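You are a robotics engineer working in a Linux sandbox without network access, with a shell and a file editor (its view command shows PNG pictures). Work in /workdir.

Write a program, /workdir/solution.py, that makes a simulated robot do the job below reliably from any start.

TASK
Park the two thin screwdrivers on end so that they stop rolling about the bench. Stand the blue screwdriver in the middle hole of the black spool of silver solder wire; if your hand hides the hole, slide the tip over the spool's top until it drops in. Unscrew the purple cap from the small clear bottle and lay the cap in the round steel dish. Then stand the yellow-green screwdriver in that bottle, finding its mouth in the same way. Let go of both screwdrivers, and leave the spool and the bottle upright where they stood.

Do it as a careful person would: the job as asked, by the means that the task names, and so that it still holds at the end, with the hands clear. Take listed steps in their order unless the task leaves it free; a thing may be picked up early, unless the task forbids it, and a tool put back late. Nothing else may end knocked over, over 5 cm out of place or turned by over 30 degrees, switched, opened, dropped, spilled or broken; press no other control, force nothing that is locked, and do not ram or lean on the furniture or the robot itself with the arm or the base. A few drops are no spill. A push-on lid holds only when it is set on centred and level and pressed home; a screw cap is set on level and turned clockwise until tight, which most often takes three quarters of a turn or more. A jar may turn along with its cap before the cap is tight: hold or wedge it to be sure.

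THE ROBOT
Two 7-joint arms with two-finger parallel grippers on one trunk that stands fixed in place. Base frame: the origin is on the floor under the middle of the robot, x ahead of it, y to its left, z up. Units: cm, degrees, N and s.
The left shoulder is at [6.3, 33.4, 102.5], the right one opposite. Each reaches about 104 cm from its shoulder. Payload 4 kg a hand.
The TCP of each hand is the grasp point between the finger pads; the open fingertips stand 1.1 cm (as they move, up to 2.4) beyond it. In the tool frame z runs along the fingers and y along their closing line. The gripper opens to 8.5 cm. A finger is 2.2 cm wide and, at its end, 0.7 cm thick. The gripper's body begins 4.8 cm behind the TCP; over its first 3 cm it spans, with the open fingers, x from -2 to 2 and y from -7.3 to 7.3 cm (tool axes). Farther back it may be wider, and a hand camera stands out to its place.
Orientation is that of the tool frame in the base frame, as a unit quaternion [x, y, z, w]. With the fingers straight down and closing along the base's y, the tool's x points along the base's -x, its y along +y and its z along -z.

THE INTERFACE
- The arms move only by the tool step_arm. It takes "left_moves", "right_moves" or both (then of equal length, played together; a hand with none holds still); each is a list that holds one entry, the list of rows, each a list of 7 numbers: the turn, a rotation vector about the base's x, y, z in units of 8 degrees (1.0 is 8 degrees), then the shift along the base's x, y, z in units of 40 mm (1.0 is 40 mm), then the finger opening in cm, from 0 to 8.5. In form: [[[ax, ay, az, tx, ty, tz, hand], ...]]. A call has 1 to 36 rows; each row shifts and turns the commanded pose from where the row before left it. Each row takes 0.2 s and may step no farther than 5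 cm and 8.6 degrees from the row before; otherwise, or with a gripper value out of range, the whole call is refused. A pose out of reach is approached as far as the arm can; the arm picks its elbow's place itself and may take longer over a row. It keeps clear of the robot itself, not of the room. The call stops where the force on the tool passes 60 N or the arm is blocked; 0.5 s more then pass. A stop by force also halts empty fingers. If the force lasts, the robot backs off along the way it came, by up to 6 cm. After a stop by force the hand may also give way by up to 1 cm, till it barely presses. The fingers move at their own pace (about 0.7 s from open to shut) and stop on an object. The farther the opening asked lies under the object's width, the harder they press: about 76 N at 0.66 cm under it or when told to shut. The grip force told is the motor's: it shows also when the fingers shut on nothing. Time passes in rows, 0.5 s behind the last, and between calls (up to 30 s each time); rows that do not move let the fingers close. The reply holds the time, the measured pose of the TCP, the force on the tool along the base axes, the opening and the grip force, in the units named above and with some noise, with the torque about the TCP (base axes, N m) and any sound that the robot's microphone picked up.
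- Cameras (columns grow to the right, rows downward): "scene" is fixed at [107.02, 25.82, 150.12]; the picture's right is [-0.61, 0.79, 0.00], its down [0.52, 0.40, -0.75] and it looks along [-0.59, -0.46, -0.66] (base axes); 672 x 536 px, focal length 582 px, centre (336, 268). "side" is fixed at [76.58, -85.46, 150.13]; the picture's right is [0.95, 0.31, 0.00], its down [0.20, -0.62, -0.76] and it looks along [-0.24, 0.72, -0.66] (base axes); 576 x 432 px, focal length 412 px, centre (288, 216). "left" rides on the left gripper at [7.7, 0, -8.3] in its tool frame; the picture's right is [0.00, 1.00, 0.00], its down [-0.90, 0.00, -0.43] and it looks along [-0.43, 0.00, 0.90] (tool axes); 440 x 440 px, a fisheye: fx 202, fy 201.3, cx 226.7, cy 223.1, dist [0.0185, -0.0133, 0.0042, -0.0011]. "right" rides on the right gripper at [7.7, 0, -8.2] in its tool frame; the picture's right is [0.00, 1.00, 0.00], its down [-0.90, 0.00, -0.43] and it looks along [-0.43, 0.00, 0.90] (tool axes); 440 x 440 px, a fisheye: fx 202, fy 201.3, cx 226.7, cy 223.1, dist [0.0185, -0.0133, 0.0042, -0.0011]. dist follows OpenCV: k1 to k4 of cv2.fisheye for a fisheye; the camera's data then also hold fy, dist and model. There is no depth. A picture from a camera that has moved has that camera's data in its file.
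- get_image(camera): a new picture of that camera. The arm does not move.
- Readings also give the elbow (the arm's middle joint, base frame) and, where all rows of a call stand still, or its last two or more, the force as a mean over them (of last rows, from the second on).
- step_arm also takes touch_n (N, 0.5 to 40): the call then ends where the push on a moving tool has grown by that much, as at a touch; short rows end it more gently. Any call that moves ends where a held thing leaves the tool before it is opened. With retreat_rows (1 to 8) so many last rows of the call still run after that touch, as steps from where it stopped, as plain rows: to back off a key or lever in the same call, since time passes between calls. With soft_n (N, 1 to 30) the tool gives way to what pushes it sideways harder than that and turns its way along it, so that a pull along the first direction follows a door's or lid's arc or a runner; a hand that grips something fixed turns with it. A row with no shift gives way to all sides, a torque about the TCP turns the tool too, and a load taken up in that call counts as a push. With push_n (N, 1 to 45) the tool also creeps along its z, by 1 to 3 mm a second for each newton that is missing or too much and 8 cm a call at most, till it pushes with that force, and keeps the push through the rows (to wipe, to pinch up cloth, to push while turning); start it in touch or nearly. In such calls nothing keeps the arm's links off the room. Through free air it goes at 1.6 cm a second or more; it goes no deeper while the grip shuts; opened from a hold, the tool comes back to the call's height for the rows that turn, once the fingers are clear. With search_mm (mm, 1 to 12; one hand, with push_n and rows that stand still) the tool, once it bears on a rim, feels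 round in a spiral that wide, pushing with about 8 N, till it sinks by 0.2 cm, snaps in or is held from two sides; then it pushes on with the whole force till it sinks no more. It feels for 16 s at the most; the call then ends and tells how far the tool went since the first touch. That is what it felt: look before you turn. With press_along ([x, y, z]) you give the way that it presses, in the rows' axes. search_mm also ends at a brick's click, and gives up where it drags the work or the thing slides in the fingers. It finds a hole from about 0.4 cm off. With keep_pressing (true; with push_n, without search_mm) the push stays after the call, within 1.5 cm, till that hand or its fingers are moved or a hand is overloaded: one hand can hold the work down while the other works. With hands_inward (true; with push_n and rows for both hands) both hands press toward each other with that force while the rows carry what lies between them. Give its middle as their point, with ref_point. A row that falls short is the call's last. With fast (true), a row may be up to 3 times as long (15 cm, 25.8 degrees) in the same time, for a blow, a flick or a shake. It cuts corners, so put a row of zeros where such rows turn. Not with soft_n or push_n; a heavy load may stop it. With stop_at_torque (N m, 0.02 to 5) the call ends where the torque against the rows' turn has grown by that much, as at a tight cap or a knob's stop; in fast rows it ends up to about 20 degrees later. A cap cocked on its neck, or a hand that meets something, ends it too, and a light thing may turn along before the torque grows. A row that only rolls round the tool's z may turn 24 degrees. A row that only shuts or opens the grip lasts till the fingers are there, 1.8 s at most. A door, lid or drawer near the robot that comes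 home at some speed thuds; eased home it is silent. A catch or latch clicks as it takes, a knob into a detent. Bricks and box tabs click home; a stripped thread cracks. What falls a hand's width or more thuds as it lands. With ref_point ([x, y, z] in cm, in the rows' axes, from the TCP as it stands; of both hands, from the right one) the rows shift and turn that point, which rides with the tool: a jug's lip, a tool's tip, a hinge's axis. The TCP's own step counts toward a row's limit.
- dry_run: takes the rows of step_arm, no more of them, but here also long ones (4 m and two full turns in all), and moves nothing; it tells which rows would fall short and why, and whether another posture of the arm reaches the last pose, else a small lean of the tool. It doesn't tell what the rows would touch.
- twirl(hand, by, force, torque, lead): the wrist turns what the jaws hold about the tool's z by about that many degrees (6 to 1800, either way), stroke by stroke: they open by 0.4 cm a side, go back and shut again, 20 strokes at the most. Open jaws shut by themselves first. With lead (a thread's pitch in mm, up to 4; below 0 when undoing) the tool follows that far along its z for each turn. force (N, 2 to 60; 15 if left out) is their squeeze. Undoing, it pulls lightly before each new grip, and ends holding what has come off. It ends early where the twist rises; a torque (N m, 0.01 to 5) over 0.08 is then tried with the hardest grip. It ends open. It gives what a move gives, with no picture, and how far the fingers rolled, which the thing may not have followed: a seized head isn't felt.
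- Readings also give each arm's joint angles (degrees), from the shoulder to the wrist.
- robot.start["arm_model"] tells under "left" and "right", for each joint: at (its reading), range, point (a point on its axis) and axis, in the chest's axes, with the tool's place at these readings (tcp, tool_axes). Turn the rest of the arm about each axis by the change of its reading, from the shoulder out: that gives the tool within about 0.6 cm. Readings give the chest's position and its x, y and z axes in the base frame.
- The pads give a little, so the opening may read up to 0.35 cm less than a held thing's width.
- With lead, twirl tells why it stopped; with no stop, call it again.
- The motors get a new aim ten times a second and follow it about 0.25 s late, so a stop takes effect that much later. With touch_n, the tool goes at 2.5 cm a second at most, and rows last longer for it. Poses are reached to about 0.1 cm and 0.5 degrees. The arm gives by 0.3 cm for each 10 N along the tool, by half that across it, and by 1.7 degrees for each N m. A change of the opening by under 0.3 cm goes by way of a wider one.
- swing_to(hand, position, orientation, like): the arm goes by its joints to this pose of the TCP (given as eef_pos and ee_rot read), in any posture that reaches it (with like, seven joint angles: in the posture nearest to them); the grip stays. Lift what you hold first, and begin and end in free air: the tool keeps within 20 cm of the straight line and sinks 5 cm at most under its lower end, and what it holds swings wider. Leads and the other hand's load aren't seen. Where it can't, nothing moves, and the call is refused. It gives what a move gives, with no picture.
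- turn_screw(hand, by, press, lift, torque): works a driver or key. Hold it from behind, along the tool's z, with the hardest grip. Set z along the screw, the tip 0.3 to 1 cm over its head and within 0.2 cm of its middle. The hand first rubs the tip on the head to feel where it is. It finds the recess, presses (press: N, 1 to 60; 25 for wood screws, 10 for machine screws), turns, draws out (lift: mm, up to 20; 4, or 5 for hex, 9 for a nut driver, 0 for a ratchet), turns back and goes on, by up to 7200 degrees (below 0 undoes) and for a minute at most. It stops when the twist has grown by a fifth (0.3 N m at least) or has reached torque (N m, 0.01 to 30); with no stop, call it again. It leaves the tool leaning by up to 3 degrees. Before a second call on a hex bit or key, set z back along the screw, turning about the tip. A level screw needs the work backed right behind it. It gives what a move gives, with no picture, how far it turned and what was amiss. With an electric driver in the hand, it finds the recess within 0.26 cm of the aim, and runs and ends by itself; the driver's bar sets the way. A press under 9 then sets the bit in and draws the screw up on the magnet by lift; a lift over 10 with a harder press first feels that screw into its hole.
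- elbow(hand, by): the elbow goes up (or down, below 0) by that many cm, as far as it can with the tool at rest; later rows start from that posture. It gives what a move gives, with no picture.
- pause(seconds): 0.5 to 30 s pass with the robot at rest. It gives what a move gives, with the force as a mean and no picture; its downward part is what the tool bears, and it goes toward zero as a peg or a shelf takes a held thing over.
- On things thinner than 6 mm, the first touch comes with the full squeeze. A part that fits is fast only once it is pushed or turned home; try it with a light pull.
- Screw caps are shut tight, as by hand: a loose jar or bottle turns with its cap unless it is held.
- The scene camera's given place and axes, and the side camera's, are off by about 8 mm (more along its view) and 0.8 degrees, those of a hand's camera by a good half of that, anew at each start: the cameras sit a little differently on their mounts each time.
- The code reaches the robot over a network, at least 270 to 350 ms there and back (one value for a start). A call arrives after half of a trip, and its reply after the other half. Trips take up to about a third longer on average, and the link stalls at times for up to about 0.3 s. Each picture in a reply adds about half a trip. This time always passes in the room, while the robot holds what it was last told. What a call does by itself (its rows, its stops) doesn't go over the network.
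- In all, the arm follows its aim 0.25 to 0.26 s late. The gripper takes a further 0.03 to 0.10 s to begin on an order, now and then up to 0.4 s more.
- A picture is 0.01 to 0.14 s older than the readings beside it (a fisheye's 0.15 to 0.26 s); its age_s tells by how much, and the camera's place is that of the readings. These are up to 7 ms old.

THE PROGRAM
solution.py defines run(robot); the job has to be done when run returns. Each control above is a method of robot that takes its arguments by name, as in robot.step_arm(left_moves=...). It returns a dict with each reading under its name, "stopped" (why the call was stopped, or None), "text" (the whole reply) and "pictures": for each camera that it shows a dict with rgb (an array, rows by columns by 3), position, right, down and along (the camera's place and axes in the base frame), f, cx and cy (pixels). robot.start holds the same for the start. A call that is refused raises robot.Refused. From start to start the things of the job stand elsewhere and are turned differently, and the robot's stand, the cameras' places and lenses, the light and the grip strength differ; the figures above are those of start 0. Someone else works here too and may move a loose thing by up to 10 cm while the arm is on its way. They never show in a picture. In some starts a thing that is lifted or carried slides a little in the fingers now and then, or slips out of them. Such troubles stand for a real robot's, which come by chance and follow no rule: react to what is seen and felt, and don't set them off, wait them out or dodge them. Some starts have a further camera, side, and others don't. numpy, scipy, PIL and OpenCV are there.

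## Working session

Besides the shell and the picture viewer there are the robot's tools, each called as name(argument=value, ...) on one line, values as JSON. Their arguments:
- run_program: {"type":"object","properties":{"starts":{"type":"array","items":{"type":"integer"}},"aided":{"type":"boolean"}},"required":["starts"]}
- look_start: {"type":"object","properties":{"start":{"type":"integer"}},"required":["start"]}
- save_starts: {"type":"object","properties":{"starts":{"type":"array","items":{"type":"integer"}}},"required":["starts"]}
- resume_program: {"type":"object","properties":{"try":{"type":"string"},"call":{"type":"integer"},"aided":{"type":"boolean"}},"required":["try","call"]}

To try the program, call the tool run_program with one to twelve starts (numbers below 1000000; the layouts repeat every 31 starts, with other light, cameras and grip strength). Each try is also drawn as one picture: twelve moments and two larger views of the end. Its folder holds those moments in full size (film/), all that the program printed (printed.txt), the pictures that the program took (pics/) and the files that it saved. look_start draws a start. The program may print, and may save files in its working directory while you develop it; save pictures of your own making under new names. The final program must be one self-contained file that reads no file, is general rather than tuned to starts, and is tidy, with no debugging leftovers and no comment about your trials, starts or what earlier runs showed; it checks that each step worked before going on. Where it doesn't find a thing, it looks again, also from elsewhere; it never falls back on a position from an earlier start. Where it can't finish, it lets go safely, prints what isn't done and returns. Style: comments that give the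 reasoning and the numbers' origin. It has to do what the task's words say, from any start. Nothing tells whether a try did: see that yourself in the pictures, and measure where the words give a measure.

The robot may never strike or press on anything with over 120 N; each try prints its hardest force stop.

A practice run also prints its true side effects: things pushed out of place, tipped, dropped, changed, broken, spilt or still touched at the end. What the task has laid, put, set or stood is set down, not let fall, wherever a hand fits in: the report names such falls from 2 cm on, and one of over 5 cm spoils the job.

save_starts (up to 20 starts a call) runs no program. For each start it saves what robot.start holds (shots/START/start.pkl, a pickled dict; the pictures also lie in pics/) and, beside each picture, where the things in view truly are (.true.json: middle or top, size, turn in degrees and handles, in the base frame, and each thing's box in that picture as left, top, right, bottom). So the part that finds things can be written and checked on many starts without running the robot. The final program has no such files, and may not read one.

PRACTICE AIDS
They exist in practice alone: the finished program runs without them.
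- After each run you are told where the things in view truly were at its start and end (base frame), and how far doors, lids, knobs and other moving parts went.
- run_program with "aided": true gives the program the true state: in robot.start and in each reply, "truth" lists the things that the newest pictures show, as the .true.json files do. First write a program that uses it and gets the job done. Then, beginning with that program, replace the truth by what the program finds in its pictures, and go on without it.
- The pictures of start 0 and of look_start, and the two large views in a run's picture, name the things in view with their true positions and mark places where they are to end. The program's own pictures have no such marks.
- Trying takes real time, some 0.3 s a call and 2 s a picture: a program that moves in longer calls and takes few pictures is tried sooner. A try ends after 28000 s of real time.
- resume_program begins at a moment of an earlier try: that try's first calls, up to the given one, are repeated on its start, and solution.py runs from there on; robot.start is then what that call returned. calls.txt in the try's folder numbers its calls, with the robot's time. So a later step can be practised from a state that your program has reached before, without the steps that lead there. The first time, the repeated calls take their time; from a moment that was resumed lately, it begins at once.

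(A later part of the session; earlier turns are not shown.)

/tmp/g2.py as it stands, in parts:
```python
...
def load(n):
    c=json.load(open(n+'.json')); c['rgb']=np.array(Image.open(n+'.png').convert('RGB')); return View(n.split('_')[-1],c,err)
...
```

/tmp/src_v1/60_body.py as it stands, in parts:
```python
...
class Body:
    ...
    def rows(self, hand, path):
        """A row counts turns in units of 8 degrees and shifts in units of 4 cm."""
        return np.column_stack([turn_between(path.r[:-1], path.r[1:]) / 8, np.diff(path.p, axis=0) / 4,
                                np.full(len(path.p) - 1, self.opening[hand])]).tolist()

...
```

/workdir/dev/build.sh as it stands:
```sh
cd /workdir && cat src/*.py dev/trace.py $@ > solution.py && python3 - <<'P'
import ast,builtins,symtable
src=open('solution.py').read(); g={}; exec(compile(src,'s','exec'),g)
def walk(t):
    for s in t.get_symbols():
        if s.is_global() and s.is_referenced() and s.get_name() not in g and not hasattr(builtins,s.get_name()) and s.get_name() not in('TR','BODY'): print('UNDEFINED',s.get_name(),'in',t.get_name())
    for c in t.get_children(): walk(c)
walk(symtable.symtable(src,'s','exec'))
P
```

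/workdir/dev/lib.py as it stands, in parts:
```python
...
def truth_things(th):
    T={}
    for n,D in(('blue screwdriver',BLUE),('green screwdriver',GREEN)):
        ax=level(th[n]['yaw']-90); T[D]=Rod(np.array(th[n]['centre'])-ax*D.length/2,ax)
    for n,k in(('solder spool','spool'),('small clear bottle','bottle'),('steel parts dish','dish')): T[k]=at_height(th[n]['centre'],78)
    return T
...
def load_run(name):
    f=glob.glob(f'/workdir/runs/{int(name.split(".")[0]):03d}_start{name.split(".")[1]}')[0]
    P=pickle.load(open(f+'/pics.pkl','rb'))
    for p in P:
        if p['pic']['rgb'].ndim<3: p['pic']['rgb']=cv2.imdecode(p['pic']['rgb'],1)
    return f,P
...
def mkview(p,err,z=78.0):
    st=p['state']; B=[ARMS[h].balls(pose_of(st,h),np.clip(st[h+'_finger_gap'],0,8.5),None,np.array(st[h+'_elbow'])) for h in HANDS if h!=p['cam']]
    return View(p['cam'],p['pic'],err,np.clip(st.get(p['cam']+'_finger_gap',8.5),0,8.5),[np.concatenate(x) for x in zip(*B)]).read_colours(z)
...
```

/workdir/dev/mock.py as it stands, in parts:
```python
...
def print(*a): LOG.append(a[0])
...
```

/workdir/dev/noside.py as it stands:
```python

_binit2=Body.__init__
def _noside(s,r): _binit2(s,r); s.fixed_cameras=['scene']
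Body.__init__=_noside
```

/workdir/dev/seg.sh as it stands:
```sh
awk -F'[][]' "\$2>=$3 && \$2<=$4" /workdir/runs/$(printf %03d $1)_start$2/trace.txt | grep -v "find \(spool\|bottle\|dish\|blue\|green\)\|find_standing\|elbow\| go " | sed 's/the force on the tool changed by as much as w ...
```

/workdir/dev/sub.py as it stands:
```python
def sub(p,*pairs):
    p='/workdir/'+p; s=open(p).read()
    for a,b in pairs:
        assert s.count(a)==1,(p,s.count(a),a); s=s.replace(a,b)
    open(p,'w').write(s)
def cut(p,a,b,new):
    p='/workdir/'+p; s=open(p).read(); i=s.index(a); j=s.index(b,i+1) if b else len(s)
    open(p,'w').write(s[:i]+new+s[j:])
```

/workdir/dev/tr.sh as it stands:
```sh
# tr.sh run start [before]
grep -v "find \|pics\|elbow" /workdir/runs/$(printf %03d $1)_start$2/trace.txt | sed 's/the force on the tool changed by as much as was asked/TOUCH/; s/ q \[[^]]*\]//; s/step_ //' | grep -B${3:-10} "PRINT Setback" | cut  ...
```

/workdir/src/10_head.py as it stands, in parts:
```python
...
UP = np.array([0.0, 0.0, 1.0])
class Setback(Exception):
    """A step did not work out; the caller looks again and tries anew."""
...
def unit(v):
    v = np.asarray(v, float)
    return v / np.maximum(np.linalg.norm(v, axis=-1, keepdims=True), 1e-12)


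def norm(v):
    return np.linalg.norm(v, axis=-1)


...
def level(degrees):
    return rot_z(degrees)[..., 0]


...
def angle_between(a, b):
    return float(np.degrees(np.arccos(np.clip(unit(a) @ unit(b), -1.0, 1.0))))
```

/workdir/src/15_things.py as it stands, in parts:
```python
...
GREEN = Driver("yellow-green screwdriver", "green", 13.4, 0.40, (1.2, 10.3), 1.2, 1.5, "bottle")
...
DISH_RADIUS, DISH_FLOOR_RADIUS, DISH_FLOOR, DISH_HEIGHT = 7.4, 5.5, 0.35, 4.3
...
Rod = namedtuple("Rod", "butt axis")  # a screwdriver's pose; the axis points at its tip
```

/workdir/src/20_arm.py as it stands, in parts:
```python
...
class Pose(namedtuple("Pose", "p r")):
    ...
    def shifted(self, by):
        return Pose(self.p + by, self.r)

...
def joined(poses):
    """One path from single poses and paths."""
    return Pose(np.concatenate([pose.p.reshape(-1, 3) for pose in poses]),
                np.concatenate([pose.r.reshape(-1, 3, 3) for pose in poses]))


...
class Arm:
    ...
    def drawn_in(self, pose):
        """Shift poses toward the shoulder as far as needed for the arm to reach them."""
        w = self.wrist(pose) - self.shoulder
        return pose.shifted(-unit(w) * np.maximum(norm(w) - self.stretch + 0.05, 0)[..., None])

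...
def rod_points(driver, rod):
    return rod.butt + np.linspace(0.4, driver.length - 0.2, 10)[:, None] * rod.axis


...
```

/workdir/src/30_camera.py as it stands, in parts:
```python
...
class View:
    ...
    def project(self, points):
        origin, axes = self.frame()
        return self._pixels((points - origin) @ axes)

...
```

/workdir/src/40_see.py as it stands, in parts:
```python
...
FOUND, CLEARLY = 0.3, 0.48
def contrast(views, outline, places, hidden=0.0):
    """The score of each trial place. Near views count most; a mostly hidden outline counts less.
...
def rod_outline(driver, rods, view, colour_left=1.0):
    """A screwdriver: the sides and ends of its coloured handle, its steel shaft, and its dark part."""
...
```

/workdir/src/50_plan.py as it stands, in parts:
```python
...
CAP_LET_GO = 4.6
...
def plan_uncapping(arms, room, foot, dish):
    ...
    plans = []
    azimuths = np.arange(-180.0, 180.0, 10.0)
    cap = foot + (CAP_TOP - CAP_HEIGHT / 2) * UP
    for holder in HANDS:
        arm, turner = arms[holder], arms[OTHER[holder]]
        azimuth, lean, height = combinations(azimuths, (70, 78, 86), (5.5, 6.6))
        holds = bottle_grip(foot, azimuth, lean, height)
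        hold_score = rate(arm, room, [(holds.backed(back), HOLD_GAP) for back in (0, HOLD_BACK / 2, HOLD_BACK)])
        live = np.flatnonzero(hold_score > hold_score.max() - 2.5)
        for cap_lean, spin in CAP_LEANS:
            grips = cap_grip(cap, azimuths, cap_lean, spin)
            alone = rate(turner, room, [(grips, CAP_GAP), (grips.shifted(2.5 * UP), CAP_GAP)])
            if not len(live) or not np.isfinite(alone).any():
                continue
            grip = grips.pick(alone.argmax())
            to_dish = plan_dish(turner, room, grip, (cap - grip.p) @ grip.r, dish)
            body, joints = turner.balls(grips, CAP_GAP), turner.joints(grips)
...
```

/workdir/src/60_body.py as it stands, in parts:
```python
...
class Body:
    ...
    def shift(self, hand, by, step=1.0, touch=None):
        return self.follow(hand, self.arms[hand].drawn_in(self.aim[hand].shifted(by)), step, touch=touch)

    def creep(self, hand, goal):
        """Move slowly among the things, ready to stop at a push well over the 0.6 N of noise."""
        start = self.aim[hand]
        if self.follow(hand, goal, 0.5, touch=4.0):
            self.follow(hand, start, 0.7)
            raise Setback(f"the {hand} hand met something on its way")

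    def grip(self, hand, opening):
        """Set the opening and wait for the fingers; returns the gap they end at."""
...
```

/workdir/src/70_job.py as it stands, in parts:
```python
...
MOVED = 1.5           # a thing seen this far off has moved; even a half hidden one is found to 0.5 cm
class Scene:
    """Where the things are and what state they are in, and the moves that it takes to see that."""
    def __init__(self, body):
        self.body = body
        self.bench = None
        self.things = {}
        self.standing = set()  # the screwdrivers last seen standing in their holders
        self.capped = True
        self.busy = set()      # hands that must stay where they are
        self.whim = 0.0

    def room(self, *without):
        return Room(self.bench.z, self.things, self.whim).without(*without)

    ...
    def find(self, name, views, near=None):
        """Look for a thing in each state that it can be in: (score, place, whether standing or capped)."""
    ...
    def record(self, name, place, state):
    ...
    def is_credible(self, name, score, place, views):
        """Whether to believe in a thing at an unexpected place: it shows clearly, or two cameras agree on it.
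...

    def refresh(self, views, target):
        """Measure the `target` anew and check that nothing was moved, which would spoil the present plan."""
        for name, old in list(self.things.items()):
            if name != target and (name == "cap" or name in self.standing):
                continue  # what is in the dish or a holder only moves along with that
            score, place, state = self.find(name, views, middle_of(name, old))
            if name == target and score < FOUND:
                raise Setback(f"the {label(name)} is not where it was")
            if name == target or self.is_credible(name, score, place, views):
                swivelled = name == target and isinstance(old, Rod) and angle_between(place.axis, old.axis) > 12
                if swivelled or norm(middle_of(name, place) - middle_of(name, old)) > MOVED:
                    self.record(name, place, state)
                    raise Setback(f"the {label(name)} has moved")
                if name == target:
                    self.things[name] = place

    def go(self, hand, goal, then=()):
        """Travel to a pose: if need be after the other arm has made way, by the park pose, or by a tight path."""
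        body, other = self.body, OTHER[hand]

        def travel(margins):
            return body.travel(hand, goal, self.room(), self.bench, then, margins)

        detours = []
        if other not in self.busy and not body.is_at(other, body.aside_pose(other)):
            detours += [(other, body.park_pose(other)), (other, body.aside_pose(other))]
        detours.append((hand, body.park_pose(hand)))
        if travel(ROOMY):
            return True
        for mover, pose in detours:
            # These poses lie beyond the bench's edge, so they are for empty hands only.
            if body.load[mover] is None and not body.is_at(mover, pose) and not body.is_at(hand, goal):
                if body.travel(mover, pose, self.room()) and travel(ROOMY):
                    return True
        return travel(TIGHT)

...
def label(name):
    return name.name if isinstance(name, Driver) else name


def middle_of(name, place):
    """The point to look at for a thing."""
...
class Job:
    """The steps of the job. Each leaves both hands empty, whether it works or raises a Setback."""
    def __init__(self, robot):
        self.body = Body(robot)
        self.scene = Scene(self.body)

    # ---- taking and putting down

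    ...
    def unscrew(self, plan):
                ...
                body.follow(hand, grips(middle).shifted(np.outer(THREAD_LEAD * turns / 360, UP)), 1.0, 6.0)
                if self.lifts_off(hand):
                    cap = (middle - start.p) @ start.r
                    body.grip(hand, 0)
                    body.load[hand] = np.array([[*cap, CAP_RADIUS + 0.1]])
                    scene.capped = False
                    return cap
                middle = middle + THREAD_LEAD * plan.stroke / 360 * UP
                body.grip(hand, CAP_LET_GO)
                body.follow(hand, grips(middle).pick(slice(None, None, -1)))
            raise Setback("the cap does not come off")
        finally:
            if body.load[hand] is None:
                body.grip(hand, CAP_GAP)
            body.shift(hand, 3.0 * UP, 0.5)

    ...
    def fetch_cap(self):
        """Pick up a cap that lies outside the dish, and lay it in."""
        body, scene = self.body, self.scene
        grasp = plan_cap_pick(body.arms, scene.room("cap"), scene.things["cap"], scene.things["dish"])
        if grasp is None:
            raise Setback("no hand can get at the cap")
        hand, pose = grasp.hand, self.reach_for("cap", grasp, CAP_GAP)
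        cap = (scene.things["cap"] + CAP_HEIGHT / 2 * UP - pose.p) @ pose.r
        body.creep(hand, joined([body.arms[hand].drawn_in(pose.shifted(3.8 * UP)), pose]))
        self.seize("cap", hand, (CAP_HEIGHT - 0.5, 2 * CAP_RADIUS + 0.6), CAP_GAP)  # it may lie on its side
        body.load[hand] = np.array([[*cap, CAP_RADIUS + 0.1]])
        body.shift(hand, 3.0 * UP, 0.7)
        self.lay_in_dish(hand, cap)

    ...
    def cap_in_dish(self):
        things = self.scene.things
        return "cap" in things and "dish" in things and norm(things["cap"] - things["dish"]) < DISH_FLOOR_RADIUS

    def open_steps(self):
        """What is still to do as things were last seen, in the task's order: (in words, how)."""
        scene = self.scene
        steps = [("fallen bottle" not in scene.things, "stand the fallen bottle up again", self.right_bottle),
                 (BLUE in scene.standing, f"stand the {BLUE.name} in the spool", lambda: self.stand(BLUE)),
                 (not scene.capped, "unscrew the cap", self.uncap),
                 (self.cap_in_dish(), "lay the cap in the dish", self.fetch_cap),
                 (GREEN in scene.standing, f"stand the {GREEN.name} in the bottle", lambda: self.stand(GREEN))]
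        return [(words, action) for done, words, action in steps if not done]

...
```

View /workdir/runs/024_start129/film.png

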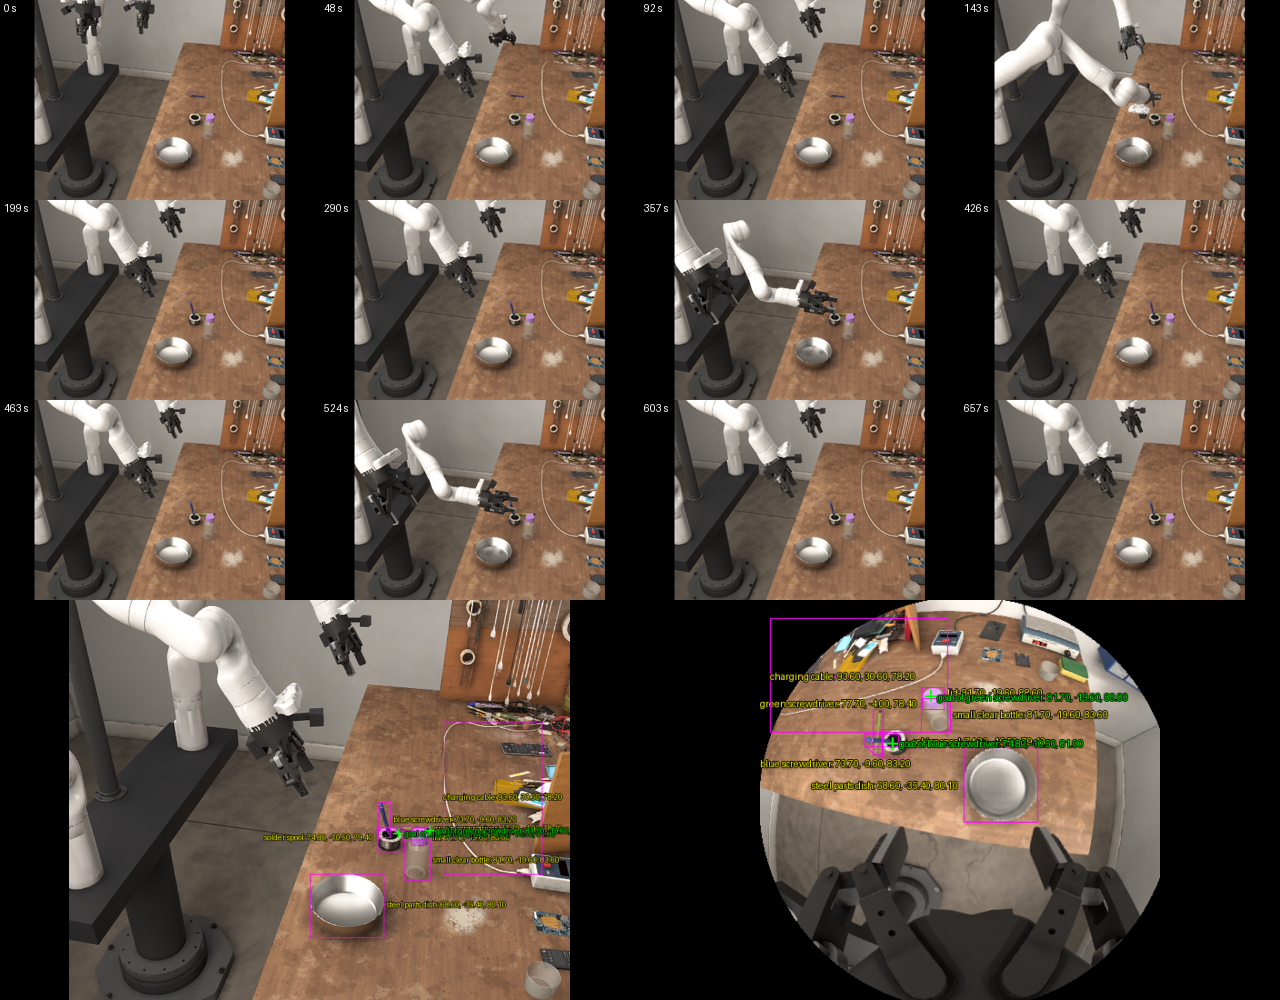

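```bash
cd /workdir && cat > /tmp/v.py <<'P'
exec(open('/workdir/dev/lib.py').read())
f,P=load_run('24.129'); err=pickle.load(open(f+'/err.pkl','rb')); rows=[]
for i,fit in((34,Rod(np.array([69.7,-4.01,78.33]),unit([1,.02,0]))),(73,Rod(np.array([70.7,-6.15,78.33]),unit([.96,.28,0])))):
    V=[mkview(p,err) for p in P[i:i+3]]; T=truth_things(P[15]['truth']); row=[]
    for v in V:
        im=v.rgb.copy(); im[v.free<np.inf]*=.55; im=np.ascontiguousarray(im.astype(np.uint8))
        for rod,c in((T[GREEN],(0,255,0)),(fit,(255,0,0))):
            for q in v.project(rod_points(GREEN,rod))[[0,-1]]: cv2.circle(im,tuple(int(x) for x in q),4,c)
            print(i,v.name,contrast([v],lambda pl,view:rod_outline(GREEN,Rod(rod.butt[None],rod.axis[None]),view),np.zeros((1,3))))
        row.append(im[:440,:560])
    rows.append(np.hstack(row))
cv2.imwrite('/tmp/c.png',np.vstack(rows)[...,::-1])
P
python3 /tmp/v.py
```

```text
34 left [0.]
34 left [0.]
34 right [0.]
34 right [0.]
34 scene [0.42]
34 scene [0.66]
73 left [0.01]
73 left [0.]
73 right [0.58]
73 right [0.53]
73 scene [0.46]
73 scene [0.69]
```

View /tmp/c.png

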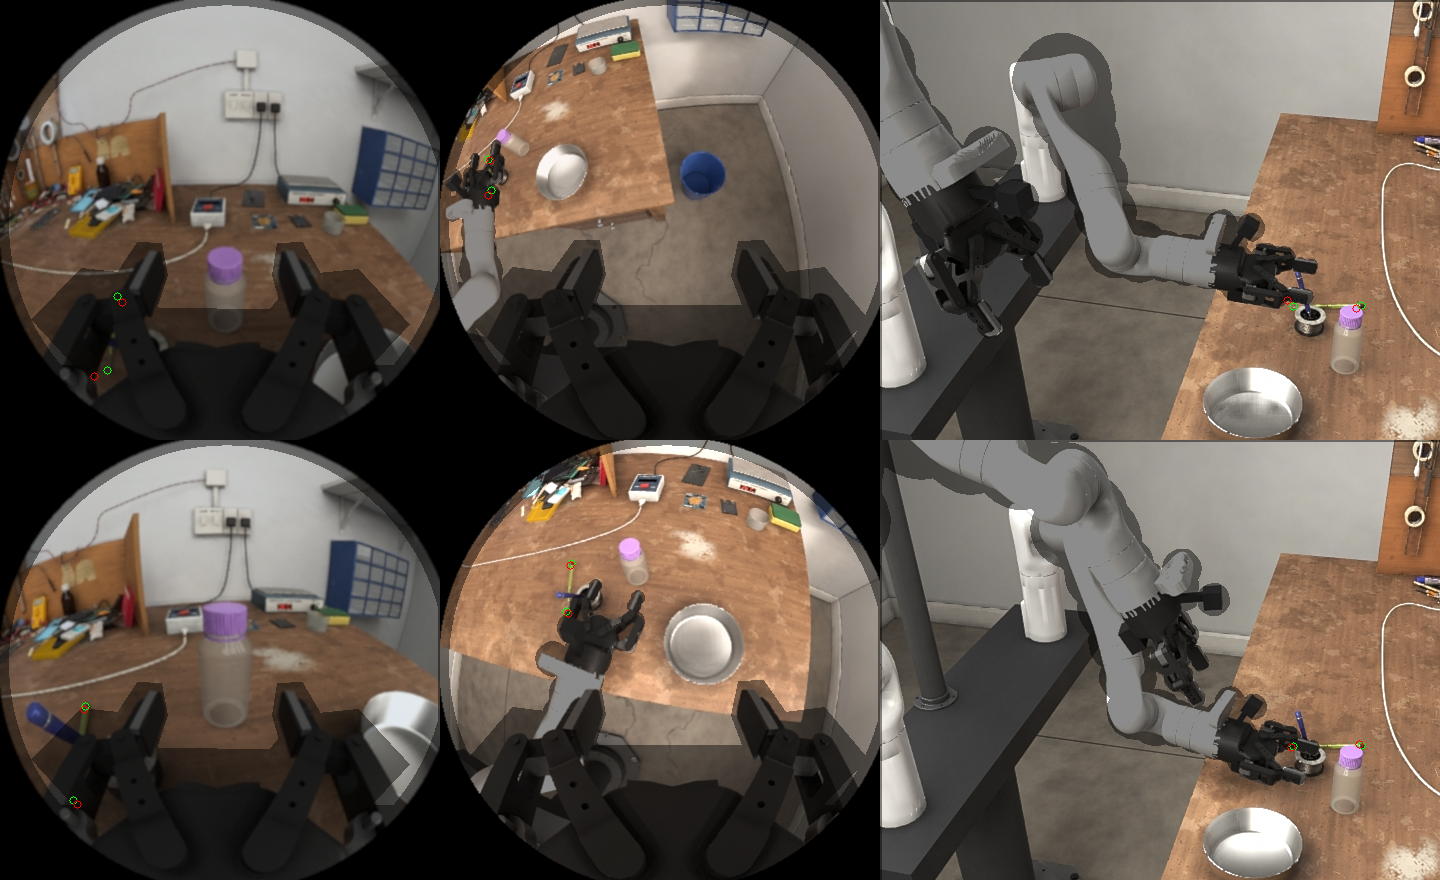

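```bash
cd /workdir && sh dev/tr.sh 24 134 14
```

```text
[219]   r 3  t 343.9 [72.73, -11.16, 85.47] F [-0.1, -0.7, 0.0] g 3.22  
[220]    go True 0.0s
[224]    find_standing (0.15 ([ 66.59 -20.14  91.7 ] [ 0.15 -0.05 -0.99])) 0.3s
[225]   r 9 4.0 t 350.2 [72.63, -11.32, 81.23] F [0.7, 1.0, 0.0] g 3.22  
[226]   r 18 2.5 t 353.9 [72.62, -11.35, 80.49] F [0.0, -0.8, 0.5] g 3.22  stopped in row 14 (right hand): TOUCH
[228]   r 2  t 356.4 [72.64, -11.36, 80.62] F [0.3, 0.1, -0.3] g 3.22  
[229]   r 1  t 357.6 [72.6, -11.27, 80.6] F [0.07, 0.16, -0.11] g 1.39  
[230]   r 1  t 359.1 [72.59, -11.27, 80.58] F [-0.18, 0.06, 0.1] g 0.82  
[231]   r 5  t 360.9 [72.67, -11.35, 83.67] F [0.2, -0.3, -0.2] g 0.82  
[231] >> insert 
[231] >> upend 
[232]   r 9  t 363.6 [72.0, -11.03, 87.76] F [0.1, 0.3, 0.0] g 0.82  
[233]     TRUTH green screwdriver [75.4, -8.1, 83.6] -> [75.4, -9.3, 78.4] 153.0 45
[233]   r 8  t 366.1 [71.6, -10.66, 91.28] F [-0.4, 1.5, -0.1] g 0.0  stopped in row 8 (right hand): the held thing left the tool; the commanded pose is now the measured one
[234] PRINT Setback: the right hand has lost what it held.
--
[279]   l 5  t 430.9 [63.26, 18.61, 102.9] F [0.4, -1.0, 0.1] g 8.54  
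[280]   l 5  t 432.7 [59.11, 30.06, 106.62] F [0.5, -0.3, 1.2] g 8.54  
[281]   r 8  t 435.2 [65.73, -18.93, 107.73] F [-0.1, 1.1, -0.1] g 0.73  
[282]   r 8  t 437.6 [67.09, -17.06, 106.65] F [-0.5, 1.0, 0.4] g 0.73  
[283]   r 9  t 440.2 [69.19, -15.28, 100.83] F [-0.7, -0.4, 0.9] g 0.73  
[284]   r 9  t 442.9 [73.14, -14.29, 83.64] F [0.1, 1.3, 0.3] g 0.73  
[285]    go True 0.1s
[286]     TRUTH green screwdriver [73.1, -14.4, 81.4] -> [73.0, -14.4, 80.4] 137.0 48
[286]   r 8 2.5 t 445.1 [73.02, -14.28, 82.59] F [-0.1, -0.1, 0.0] g 0.73  stopped in row 5 (right hand): TOUCH
[288]   r 1  t 447.4 [73.03, -14.27, 82.68] F [0.4, -0.3, 0.2] g 0.73  
[289]     TRUTH green screwdriver [73.0, -14.4, 80.5] -> [73.2, -14.0, 78.4] 155.0 45
[289]   r 1  t 448.6 [73.04, -14.27, 82.69] F [-0.2, -0.14, -0.07] g 1.19  
[290]   r 1  t 449.9 [73.04, -14.27, 82.69] F [-0.27, -0.06, -0.1] g 3.21  
[291]   r 6  t 451.9 [73.07, -14.2, 87.66] F [0.0, 0.7, -0.5] g 3.21  
[291] PRINT Setback: the yellow-green screwdriver and the bottle can't both be made out.
--
[356]    go True 0.0s
[360]    find_standing (0.06 ([ 65.73 -23.37  91.82] [ 0.14  0.12 -0.98])) 0.3s
[361]   r 9 4.0 t 547.8 [68.49, -9.22, 81.13] F [-0.7, 0.2, 0.4] g 3.15  
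[362]   r 18 2.5 t 551.2 [68.55, -9.2, 80.47] F [-0.4, -0.2, 1.0] g 3.15  stopped in row 13 (right hand): TOUCH
[364]   r 2  t 553.8 [68.54, -9.18, 80.61] F [-0.4, -0.8, 0.6] g 3.15  
[365]   r 1  t 555.2 [68.47, -9.24, 80.61] F [0.09, -0.03, 0.15] g 1.38  
[366]   r 1  t 556.6 [68.47, -9.24, 80.6] F [-0.3, 0.18, 0.16] g 0.78  
[367]   r 5  t 558.5 [68.63, -9.24, 83.62] F [-0.6, 0.1, 0.6] g 0.78  
[367] >> insert 
[367] >> upend 
[368]   r 7  t 560.7 [68.62, -7.26, 88.73] F [0.9, 1.3, 0.1] g 0.78  
[370]   r 6  t 564.7 [68.63, -5.47, 92.13] F [0.7, 0.2, -0.2] g 0.78  
[371]     TRUTH green screwdriver [70.3, -5.6, 86.4] -> [66.3, 1.5, 78.4] 128.0 90
[371]   r 7  t 566.9 [68.61, -3.91, 93.01] F [0.8, 0.2, -1.7] g 0.0  stopped in row 7 (right hand): the held thing left the tool; the commanded pose is now the measured one
[372] PRINT Setback: the right hand has lost what it held.
```

```bash
cd /workdir && sh dev/tr.sh 24 126 6; echo; sh dev/tr.sh 24 127 6
```

```text
[287]   r 18 2.5 t 455.4 [56.39, 1.21, 80.47] F [-0.6, -0.2, 0.2] g 3.19  stopped in row 15 (right hand): TOUCH
[289]   r 2  t 457.9 [56.4, 1.2, 80.6] F [0.3, -0.3, -0.5] g 3.19  
[290]   r 1  t 459.1 [56.4, 1.2, 80.59] F [-0.24, 0.12, 0.18] g 1.41  
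[291]   r 1  t 460.4 [56.4, 1.2, 80.6] F [0.04, -0.36, -0.07] g 0.01  
[292]   r 1  t 461.9 [56.4, 1.2, 80.59] F [0.07, 0.17, -0.01] g 3.21  
[293]   r 6  t 464.7 [56.37, 1.24, 85.46] F [-0.3, 0.0, -0.8] g 3.21  
[293] PRINT Setback: the fingers missed the yellow-green screwdriver.
--
[333] >> insert 
[333] >> upend 
[334]   r 8  t 525.2 [62.62, 4.77, 88.34] F [-0.5, -0.2, 0.4] g 0.79  
[336]   r 7  t 529.3 [64.88, 4.01, 91.93] F [-0.5, -0.2, -0.6] g 0.79  
[337]     TRUTH green screwdriver [67.0, 4.1, 86.3] -> [63.9, 11.3, 78.4] -61.0 90
[337]   r 8  t 532.4 [67.57, 3.2, 93.1] F [-0.3, -1.1, 0.8] g 0.0  stopped in row 8 (right hand): the held thing left the tool; the commanded pose is now the measured one
[338] PRINT Setback: the right hand has lost what it held.
--
[378]     TRUTH green screwdriver [64.0, 11.4, 78.4] -> [64.2, 11.7, 78.4] 25.0 46
[378]   l 5  t 591.0 [61.52, 16.21, 83.57] F [0.2, 0.4, 0.0] g 0.55  
[378] >> insert 
[378] >> upend 
[379]     TRUTH green screwdriver [64.2, 11.7, 78.4] -> [64.8, 12.0, 78.4] 26.0 45
[379]   l 7  t 592.2 [61.42, 16.05, 83.62] F [-0.9, -2.4, 1.1] g 0.0  stopped in row 2 (left hand): the held thing left the tool; the commanded pose is now the measured one
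[380] PRINT Setback: the left hand has lost what it held.

[215]   l 6  t 342.5 [72.48, 1.08, 92.04] F [0.4, 0.4, -1.0] g 7.46  
[216]   l 6  t 344.5 [65.91, 15.82, 99.4] F [0.6, 0.1, 0.5] g 7.46  
[217]   l 6  t 346.5 [59.04, 30.01, 106.6] F [-0.3, -1.0, -1.5] g 7.46  
[218]   r 8  t 349.0 [78.32, -34.57, 92.16] F [0.0, 0.4, 0.1] g 3.57  
[219]     TRUTH lid [78.7, -34.2, 90.3] -> [83.6, -37.5, 78.9] -126.0 0
[219]   r 9  t 351.3 [78.46, -44.92, 90.68] F [0.2, -1.0, -0.1] g 0.0  heard: thud | stopped in row 7 (right hand): the held thing left the tool; the commanded pose is now the measured one
[220] PRINT Setback: the right hand has lost what it held.
--
[304]   l 8  t 461.8 [76.54, 7.7, 91.05] F [1.0, -0.4, -0.6] g 0.83  
[306]   l 8  t 466.4 [77.71, 5.02, 92.72] F [0.0, 0.0, 0.9] g 0.83  
[307] >> take_stance 
[308]   l 8  t 471.2 [79.88, -3.61, 100.47] F [-0.4, 0.7, 0.6] g 0.82  
[309]     TRUTH green screwdriver [82.1, -2.7, 94.9] -> [86.5, 2.2, 78.4] -32.0 0
[309]   l 9  t 473.3 [80.53, -13.26, 102.28] F [-0.5, 0.3, -0.3] g 0.0  heard: thud | stopped in row 7 (left hand): the held thing left the tool; the commanded pose is now the measured one
[310] PRINT Setback: the left hand has lost what it held.
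```

```bash
cd /workdir && sh dev/seg.sh 24 134 256 284; grep "^\[27[5-9]\].*find" runs/024_start134/trace.txt; echo; sh dev/seg.sh 24 126 270 293 | grep -v "^\[2[7].*  [rl] "; grep "find green" runs/024_start126/trace.txt | tail -12;  sh dev/seg.sh 24 126 362 380
```

```text
[256]   pics 68 (le ri sc) pick
[257]     TRUTH green screwdriver [75.4, -9.3, 78.4] -> [73.0, -14.3, 78.4] 153.0 45
[257]   r 9 4.0 t 395.4 [73.0, -14.36, 80.96] F [0.3, 0.1, -0.8] g 3.14  
[258]   r 18 2.5 t 398.6 [73.03, -14.39, 80.34] F [0.1, 0.0, 0.1] g 3.14  stopped in row 12 (right hand): TOUCH
[260]   r 2  t 401.2 [73.03, -14.39, 80.43] F [-0.1, 0.3, 0.4] g 3.14  
[261]   r 1  t 402.4 [73.04, -14.39, 80.44] F [0.18, -0.45, 0.05] g 1.38  
[262]   r 1  t 403.8 [73.04, -14.39, 80.44] F [0.08, -0.28, 0.18] g 0.73  
[263]   r 5  t 405.7 [72.93, -14.4, 83.57] F [0.2, -0.3, -0.7] g 0.73  
[263] >> insert 
[263] >> upend 
[264]   r 7  t 408.1 [72.41, -13.89, 88.34] F [0.2, -0.3, -0.2] g 0.73  
[265]   r 6  t 410.1 [71.99, -13.47, 91.81] F [-0.4, 0.1, 0.4] g 0.73  
[267]   r 7  t 413.7 [71.36, -12.99, 92.82] F [0.3, -0.2, -0.6] g 0.73  
[268] >> take_stance 
[269]   r 10  t 418.4 [64.93, -20.36, 103.69] F [-0.3, -0.1, -0.2] g 0.73  
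[271]   l 5  t 420.6 [63.4, 18.4, 102.47] F [0.1, 0.4, -0.5] g 8.54  
[272]   l 5  t 422.5 [67.15, 7.29, 99.02] F [0.5, 0.5, -0.4] g 8.54  
[273]   l 5  t 424.3 [70.32, -1.57, 96.06] F [0.5, 0.4, -0.1] g 8.54  
[273]    watch True 0.1s
[273]    take_stance (5.73 -40.00 -40.00 0.00)
[273] >> measure 
[277]   pics 71 (ri le sc) measure
[277]    find_held (0.16 ([-1.73  0.    1.44] [ 1.   -0.   -0.01])) 0.1s
[277] >> lay_down 
[278]   l 5  t 429.1 [67.2, 7.29, 99.03] F [0.2, -0.5, 0.3] g 8.54  
[279]   l 5  t 430.9 [63.26, 18.61, 102.9] F [0.4, -1.0, 0.1] g 8.54  
[280]   l 5  t 432.7 [59.11, 30.06, 106.62] F [0.5, -0.3, 1.2] g 8.54  
[281]   r 8  t 435.2 [65.73, -18.93, 107.73] F [-0.1, 1.1, -0.1] g 0.73  
[282]   r 8  t 437.6 [67.09, -17.06, 106.65] F [-0.5, 1.0, 0.4] g 0.73  
[283]   r 9  t 440.2 [69.19, -15.28, 100.83] F [-0.7, -0.4, 0.9] g 0.73  
[284]   r 9  t 442.9 [73.14, -14.29, 83.64] F [0.1, 1.3, 0.3] g 0.73  
[277]    find_held (0.16 ([-1.73  0.    1.44] [ 1.   -0.   -0.01])) 0.1s
[277]    find bottle near (0.78 [ 66.51 -21.73  77.96] False)

[279]   pics 74 (le ri sc) pick
[280]   r 3  t 445.2 [56.4, 1.23, 85.48] F [-0.1, 0.5, 1.1] g 3.19  
[285]   pics 77 (le ri sc) pick
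[286]     TRUTH green screwdriver [61.8, 0.4, 78.4] -> [65.5, 5.4, 78.4] 89.0 0
[286]   r 9 4.0 t 451.6 [56.4, 1.18, 81.23] F [0.5, -0.7, -0.4] g 3.19  
[287]   r 18 2.5 t 455.4 [56.39, 1.21, 80.47] F [-0.6, -0.2, 0.2] g 3.19  stopped in row 15 (right hand): TOUCH
[289]   r 2  t 457.9 [56.4, 1.2, 80.6] F [0.3, -0.3, -0.5] g 3.19  
[290]   r 1  t 459.1 [56.4, 1.2, 80.59] F [-0.24, 0.12, 0.18] g 1.41  
[291]   r 1  t 460.4 [56.4, 1.2, 80.6] F [0.04, -0.36, -0.07] g 0.01  
[292]   r 1  t 461.9 [56.4, 1.2, 80.59] F [0.07, 0.17, -0.01] g 3.21  
[293]   r 6  t 464.7 [56.37, 1.24, 85.46] F [-0.3, 0.0, -0.8] g 3.21  
[293] PRINT Setback: the fingers missed the yellow-green screwdriver.
[293] >> survey 
[285]    find green near (0.73 ([55.12  1.39 78.41] [ 0.99 -0.14  0.  ]) False)
[310]    find green near (0.78 ([58.63  5.53 78.41] [ 1.   -0.01  0.  ]) False)
[320]    find green near (0.75 ([58.74  5.61 78.41] [ 1.   -0.03  0.  ]) False)
[326]    find green near (0.76 ([58.64  5.54 78.41] [ 1.   -0.02  0.  ]) False)
[356]    find green all (0.81 ([60.82 17.46 78.41] [ 0.47 -0.88  0.  ]) False)
[365]    find green near (0.80 ([60.82 17.44 78.41] [ 0.47 -0.88  0.  ]) False)
[371]    find green near (0.77 ([60.87 17.34 78.41] [ 0.47 -0.88  0.  ]) False)
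[394]    find green all (0.80 ([61.99 18.31 78.41] [ 0.42 -0.91  0.  ]) False)
[402]    find green near (0.78 ([62.05 18.26 78.41] [ 0.42 -0.91  0.  ]) False)
[408]    find green near (0.76 ([62.11 18.18 78.41] [ 0.41 -0.91  0.  ]) False)
[451]    find green near (0.51 ([ 72.71 -19.77  91.87] [ 0.07  0.03 -1.  ]) True)
[470]    find green near (0.51 ([ 72.66 -19.81  91.85] [ 0.09  0.04 -1.  ]) True)
[365]   pics 98 (le ri sc) pick
[366]   l 3  t 573.5 [61.55, 16.37, 85.67] F [0.0, 0.5, 0.4] g 3.22  
[371]   pics 101 (le ri sc) pick
[372]   l 9 4.0 t 580.2 [61.48, 16.21, 81.23] F [0.2, 0.7, 0.7] g 3.22  
[373]   l 18 2.5 t 584.0 [61.49, 16.23, 80.5] F [0.7, 0.4, 0.6] g 3.22  stopped in row 15 (left hand): TOUCH
[375]   l 2  t 586.6 [61.49, 16.21, 80.58] F [-0.9, 0.2, 0.2] g 3.22  
[376]   l 1  t 588.0 [61.49, 16.21, 80.58] F [-0.26, -0.19, -0.08] g 1.38  
[377]   l 1  t 589.2 [61.49, 16.21, 80.58] F [-0.03, 0.15, 0.16] g 0.77  
[378]     TRUTH green screwdriver [64.0, 11.4, 78.4] -> [64.2, 11.7, 78.4] 25.0 46
[378]   l 5  t 591.0 [61.52, 16.21, 83.57] F [0.2, 0.4, 0.0] g 0.55  
[378] >> insert 
[378] >> upend 
[379]     TRUTH green screwdriver [64.2, 11.7, 78.4] -> [64.8, 12.0, 78.4] 26.0 45
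[379]   l 7  t 592.2 [61.42, 16.05, 83.62] F [-0.9, -2.4, 1.1] g 0.0  stopped in row 2 (left hand): the held thing left the tool; the commanded pose is now the measured one
[380] PRINT Setback: the left hand has lost what it held.
[380] >> survey 
```

```bash
cd /workdir && ls runs/024_start127; for f in runs/0{12,13,14,15,16,17,18,19,23,24}_*/trace.txt; do grep -B1 "left the tool" $f | grep TRUTH | sed "s|^|${f:5:13} |" | cut -c1-130; done
```

```text
calls.txt
err.pkl
film
film.png
pics
pics.pkl
printed.txt
solution.py
trace.txt
012_start32/t [357]     TRUTH green screwdriver [71.6, -7.9, 81.3] -> [71.2, -8.8, 78.4] 63.0 90
012_start34/t [79]     TRUTH blue screwdriver [69.6, -10.8, 81.5] -> [70.5, -8.8, 78.5] -23.0 45
012_start34/t [460]     TRUTH green screwdriver [72.1, 6.4, 78.4] -> [73.0, 5.7, 78.4] 148.0 135
013_start32/t [95]     TRUTH green screwdriver [71.2, -7.6, 81.3] -> [70.9, -9.4, 78.4] 54.0 90
014_start101/ [302]     TRUTH green screwdriver [57.8, -26.4, 81.4] -> [57.1, -26.0, 78.4] 55.0 0
014_start101/ [382]     TRUTH green screwdriver [57.8, -26.4, 78.4] -> [57.1, -27.1, 78.4] -122.0 135
014_start101/ [423]     TRUTH green screwdriver [57.6, -26.4, 81.4] -> [55.6, -25.0, 78.4] 52.0 45
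014_start101/ [484]     TRUTH green screwdriver [57.2, -26.5, 81.4] -> [57.1, -26.7, 78.4] 54.0 45
014_start39/t [40]     TRUTH green screwdriver [57.7, -26.3, 81.4] -> [55.5, -25.3, 78.4] 51.0 45
014_start70/t [201]     TRUTH green screwdriver [57.5, -26.4, 81.4] -> [56.6, -25.3, 78.4] 67.0 46
014_start70/t [281]     TRUTH green screwdriver [57.7, -26.3, 81.4] -> [56.4, -26.6, 78.4] -114.0 135
014_start70/t [321]     TRUTH green screwdriver [56.2, -26.5, 81.4] -> [54.0, -27.9, 78.4] -97.0 180
016_start40/t [258]     TRUTH green screwdriver [76.4, -10.0, 81.3] -> [68.2, -6.7, 78.4] -17.0 0
016_start45/t [284]     TRUTH green screwdriver [66.7, -5.0, 81.3] -> [65.7, -4.4, 78.4] 43.0 0
016_start45/t [360]     TRUTH green screwdriver [64.6, -10.3, 81.3] -> [64.5, -9.4, 78.4] -49.0 90
016_start47/t [319]     TRUTH green screwdriver [69.0, -8.2, 81.3] -> [68.1, -7.0, 78.4] -89.0 90
017_start44/t [308]     TRUTH green screwdriver [66.6, -19.0, 81.4] -> [66.9, -19.8, 78.4] -170.0 0
017_start45/t [36]     TRUTH green screwdriver [71.1, -9.3, 97.3] -> [73.2, -12.5, 78.4] -120.0 135
017_start45/t [81]     TRUTH green screwdriver [66.2, -5.3, 81.4] -> [65.2, -4.1, 78.4] -136.0 135
017_start45/t [99]     TRUTH green screwdriver [66.1, -7.9, 95.4] -> [72.2, -11.8, 78.4] 12.0 0
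017_start45/t [152]     TRUTH green screwdriver [67.3, -8.6, 95.3] -> [59.4, 4.5, 78.4] 112.0 90
017_start48/t [57]     TRUTH green screwdriver [67.0, -15.8, 81.3] -> [68.2, -16.7, 78.4] 72.0 90
018_start69/t [393]     TRUTH green screwdriver [70.1, 19.2, 78.9] -> [70.3, 19.2, 78.4] -158.0 90
018_start69/t [506]     TRUTH green screwdriver [69.7, 17.3, 79.1] -> [69.8, 17.3, 78.4] -105.0 135
018_start69/t [573]     TRUTH green screwdriver [73.7, 18.7, 96.8] -> [74.3, 32.9, 78.4] 135.0 90
019_start75/t [323]     TRUTH lid [63.9, -2.9, 81.9] -> [61.2, -5.5, 78.9] -21.0 180
019_start75/t [350]     TRUTH lid [61.1, -5.6, 79.4] -> [61.1, -5.5, 78.9] -21.0 180
019_start75/t [428]     TRUTH green screwdriver [66.5, -18.7, 81.4] -> [66.2, -18.6, 78.4] -167.0 45
019_start76/t [414]     TRUTH green screwdriver [65.2, -48.8, 78.4] -> [64.8, -48.8, 78.4] 6.0 3
023_start101/ [239]     TRUTH green screwdriver [62.3, -19.6, 86.2] -> [57.6, -22.4, 78.4] 109.0 45
023_start102/ [73]     TRUTH blue screwdriver [72.5, 21.0, 81.4] -> [71.7, 21.6, 78.5] 60.0 1
023_start103/ [242]     TRUTH green screwdriver [75.4, -7.9, 83.5] -> [75.8, -9.5, 78.4] 151.0 0
023_start109/ [279]     TRUTH green screwdriver [67.8, -6.9, 87.4] -> [61.5, -10.2, 78.4] -61.0 178
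024_start126/ [337]     TRUTH green screwdriver [67.0, 4.1, 86.3] -> [63.9, 11.3, 78.4] -61.0 90
024_start126/ [379]     TRUTH green screwdriver [64.2, 11.7, 78.4] -> [64.8, 12.0, 78.4] 26.0 45
024_start127/ [219]     TRUTH lid [78.7, -34.2, 90.3] -> [83.6, -37.5, 78.9] -126.0 0
024_start127/ [309]     TRUTH green screwdriver [82.1, -2.7, 94.9] -> [86.5, 2.2, 78.4] -32.0 0
024_start134/ [233]     TRUTH green screwdriver [75.4, -8.1, 83.6] -> [75.4, -9.3, 78.4] 153.0 45
024_start134/ [371]     TRUTH green screwdriver [70.3, -5.6, 86.4] -> [66.3, 1.5, 78.4] 128.0 90
```

```bash
cd /workdir && python3 - <<'P'
exec(open('/workdir/dev/sub.py').read())
cut('src/70_job.py','    def refresh(self, views, target):','    def go(self, hand',
'''    def refresh(self, views, target):
        """Measure the `target` anew and check that nothing was moved, which would spoil the present plan."""
        for name, old in list(self.things.items()):
            last = middle_of(name, old)
            if name != target and (name == "cap" or name in self.standing):
                continue  # what is in the dish or a holder only moves along with that
            if name != target and norm(self.left_places.get(name, np.inf) - last) < MOVED:
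                continue  # it seemed to have left this place once before: the hands hide too much of it
            score, place, state = self.find(name, views, last)
            if name == target and score < FOUND:
                raise Setback(f"the {label(name)} is not where it was")
            if name == target or self.is_credible(name, score, place, views):
                swivelled = name == target and isinstance(old, Rod) and angle_between(place.axis, old.axis) > 12
                if swivelled or norm(middle_of(name, place) - last) > MOVED:
                    self.left_places[name] = last
                    self.record(name, place, state)
                    raise Setback(f"the {label(name)} has moved")
                if name == target:
                    self.things[name] = place

''')
sub('src/70_job.py',('''        self.capped = True
        self.busy''','''        self.capped = True
        self.left_places = {}  # where each thing was when it last seemed to move
        self.busy'''),
('''        self.scene = Scene(self.body)
''','''        self.scene = Scene(self.body)
        self.cap_laid = False
'''),
('''        """Pick up a cap that lies outside the dish, and lay it in."""
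        body, scene = self.body, self.scene
''','''        """Pick up the loose cap and lay it in the dish. If it has only fallen in, that is worth one try."""
        body, scene = self.body, self.scene
        self.cap_laid = self.cap_in_dish()
'''),
('''        body.creep(hand, joined([body.arms[hand].drawn_in(pose.shifted(3.8 * UP)), pose]))
''','''        if self.cap_in_dish():
            pose = pose.shifted(DISH_FLOOR * UP)
        body.creep(hand, joined([body.arms[hand].drawn_in(pose.shifted(3.8 * UP)), pose]))
'''),
('''            body.grip(hand, CAP_LET_GO)
            return True''','''            body.grip(hand, CAP_LET_GO)
            self.cap_laid = True
            return True'''),
('''(self.cap_in_dish(), "lay the cap''','''(self.cap_laid and self.cap_in_dish(), "lay the cap'''))
sub('src/50_plan.py',('hold_score.max() - 2.5)','hold_score.max() - 2.5 - 2 * room.whim)'))
P
cat dev/scenA.py | head -40; grep -n "cap_in_dish\|cap_laid" dev/mock.py; grep -n ">> set_cap_down" runs/024_start1{24,25,30,31,32,33}/trace.txt
```

```text
# dev: staged mishaps -- a wrong aim at the holes, the cap put beside the dish, the green one put under the dish's rim
_ONCE=set()
def _once(k): return not (k in _ONCE or _ONCE.add(k))
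_lower=Job.lower
def _lower2(s,driver,hand,poses,feel_about):
    if _once((driver.colour,1)) or _once((driver.colour,2)):
        off=level(40)*(1.25 if driver is BLUE else 1.42)
        poses=Standing(*[p.shifted(off) for p in poses]); s.body.follow(hand,poses.hover,0.5)
    r=_lower(s,driver,hand,poses,feel_about); print('lower',driver.colour,feel_about,r); return r
Job.lower=_lower2
_lay=Job.lay_in_dish
def _lay2(s,hand,cap):
    if not _once('cap'): return _lay(s,hand,cap)
    b,sc=s.body,s.scene; b.travel(OTHER[hand],b.park_pose(OTHER[hand]),sc.room())
    P=level_grid((56,78),(-35,5),78.95,2).reshape(-1,3); ps=pose_with(np.array([b.aim[hand].r]*len(P)),cap,P)
    k=(np.minimum(sc.room().distance(P),sc.bench.edge_distance(P))-99*(b.arms[hand].slack(ps)<.5)).argmax()
    s.lay_down(hand,[ps.pick(k)],CAP_LET_GO); print('cap put at',P[k])
Job.lay_in_dish=_lay2
_stand=Job.stand
def _stand2(s,driver):
    if driver is BLUE or 'under' in _ONCE: return _stand(s,driver)
    b,sc=s.body,s.scene; rod=sc.things[driver]; dish=sc.things['dish']; arm=b.arms['right']; room=sc.room(driver); best=None
    for g in grasps('right',arm,room,driver,rod,13.0,range(-50,1,10))[:10]:
        for a in range(20,200,15):
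            for sg in(-1,1):
                ax=level(a+90*sg); butt=at_height(dish,rod.butt[2])+6.3*level(a)-4.8*ax
                p=g.pose.swung(rot_z(heading(ax)-heading(rod.axis)),rod.butt).shifted(butt-rod.butt); ps=joined([p,p.shifted(3.5*level(a))])
                line=rod_points(driver,Rod(butt+3.5*level(a),ax))
                v=g.score+min(rate(arm,Room(78,room.things,0,.8),[(ps,1.8)],None,True))+min(room.without('dish').distance(line).min(),sc.bench.edge_distance(line).min(),4)*3-np.abs(arm.joints(p)-arm.joints(g.pose)).sum()/200
                if best is None or v>best[0]: best=(v,g,ps)
    _ONCE.add('under')
    if best is None or not np.isfinite(best[0]): print('cannot stage'); return
    v,g,ps=best; s.straddle(driver,g,PICK_GAP); print('shaft gap',b.grip('right',0)); b.shift('right',3*UP,.7); del sc.things[driver]
    cl=Body.check_loads; Body.check_loads=lambda s:0; b.load['right']=rod_balls(driver,g.rod)
    try:
        print('go',sc.go('right',ps.pick(1).shifted(3*UP))); b.follow('right',ps.pick(1).shifted(.2*UP),.3,touch=3.0); b.follow('right',ps.pick(0).shifted(.2*UP),.3)
        b.grip('right',1.8); b.shift('right',6*UP)
    finally: Body.check_loads=cl
Job.stand=_stand2
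runs/024_start124/trace.txt:218:[192] >> set_cap_down 
runs/024_start125/trace.txt:242:[215] >> set_cap_down 
runs/024_start130/trace.txt:220:[209] >> set_cap_down 
runs/024_start131/trace.txt:217:[206] >> set_cap_down 
runs/024_start132/trace.txt:244:[208] >> set_cap_down 
runs/024_start133/trace.txt:223:[211] >> set_cap_down 
```

```bash
cd /workdir && cat > dev/scenD.py <<'P'

# dev: staged mishap -- the cap leaves the hand over the dish
_ONCE=set()
_scd=Job.set_cap_down
def _scd2(s,hand,cap,spot):
    if _ONCE: return _scd(s,hand,cap,spot)
    _ONCE.add(1); s.body.shift(hand,level(np.random.uniform(0,360))*np.random.uniform(0,3)); s.body.grip(hand,5.5); raise Setback('staged drop')
Job.set_cap_down=_scd2
P
sh dev/build.sh dev/noside.py dev/scenD.py
```

```text
(no output)
```

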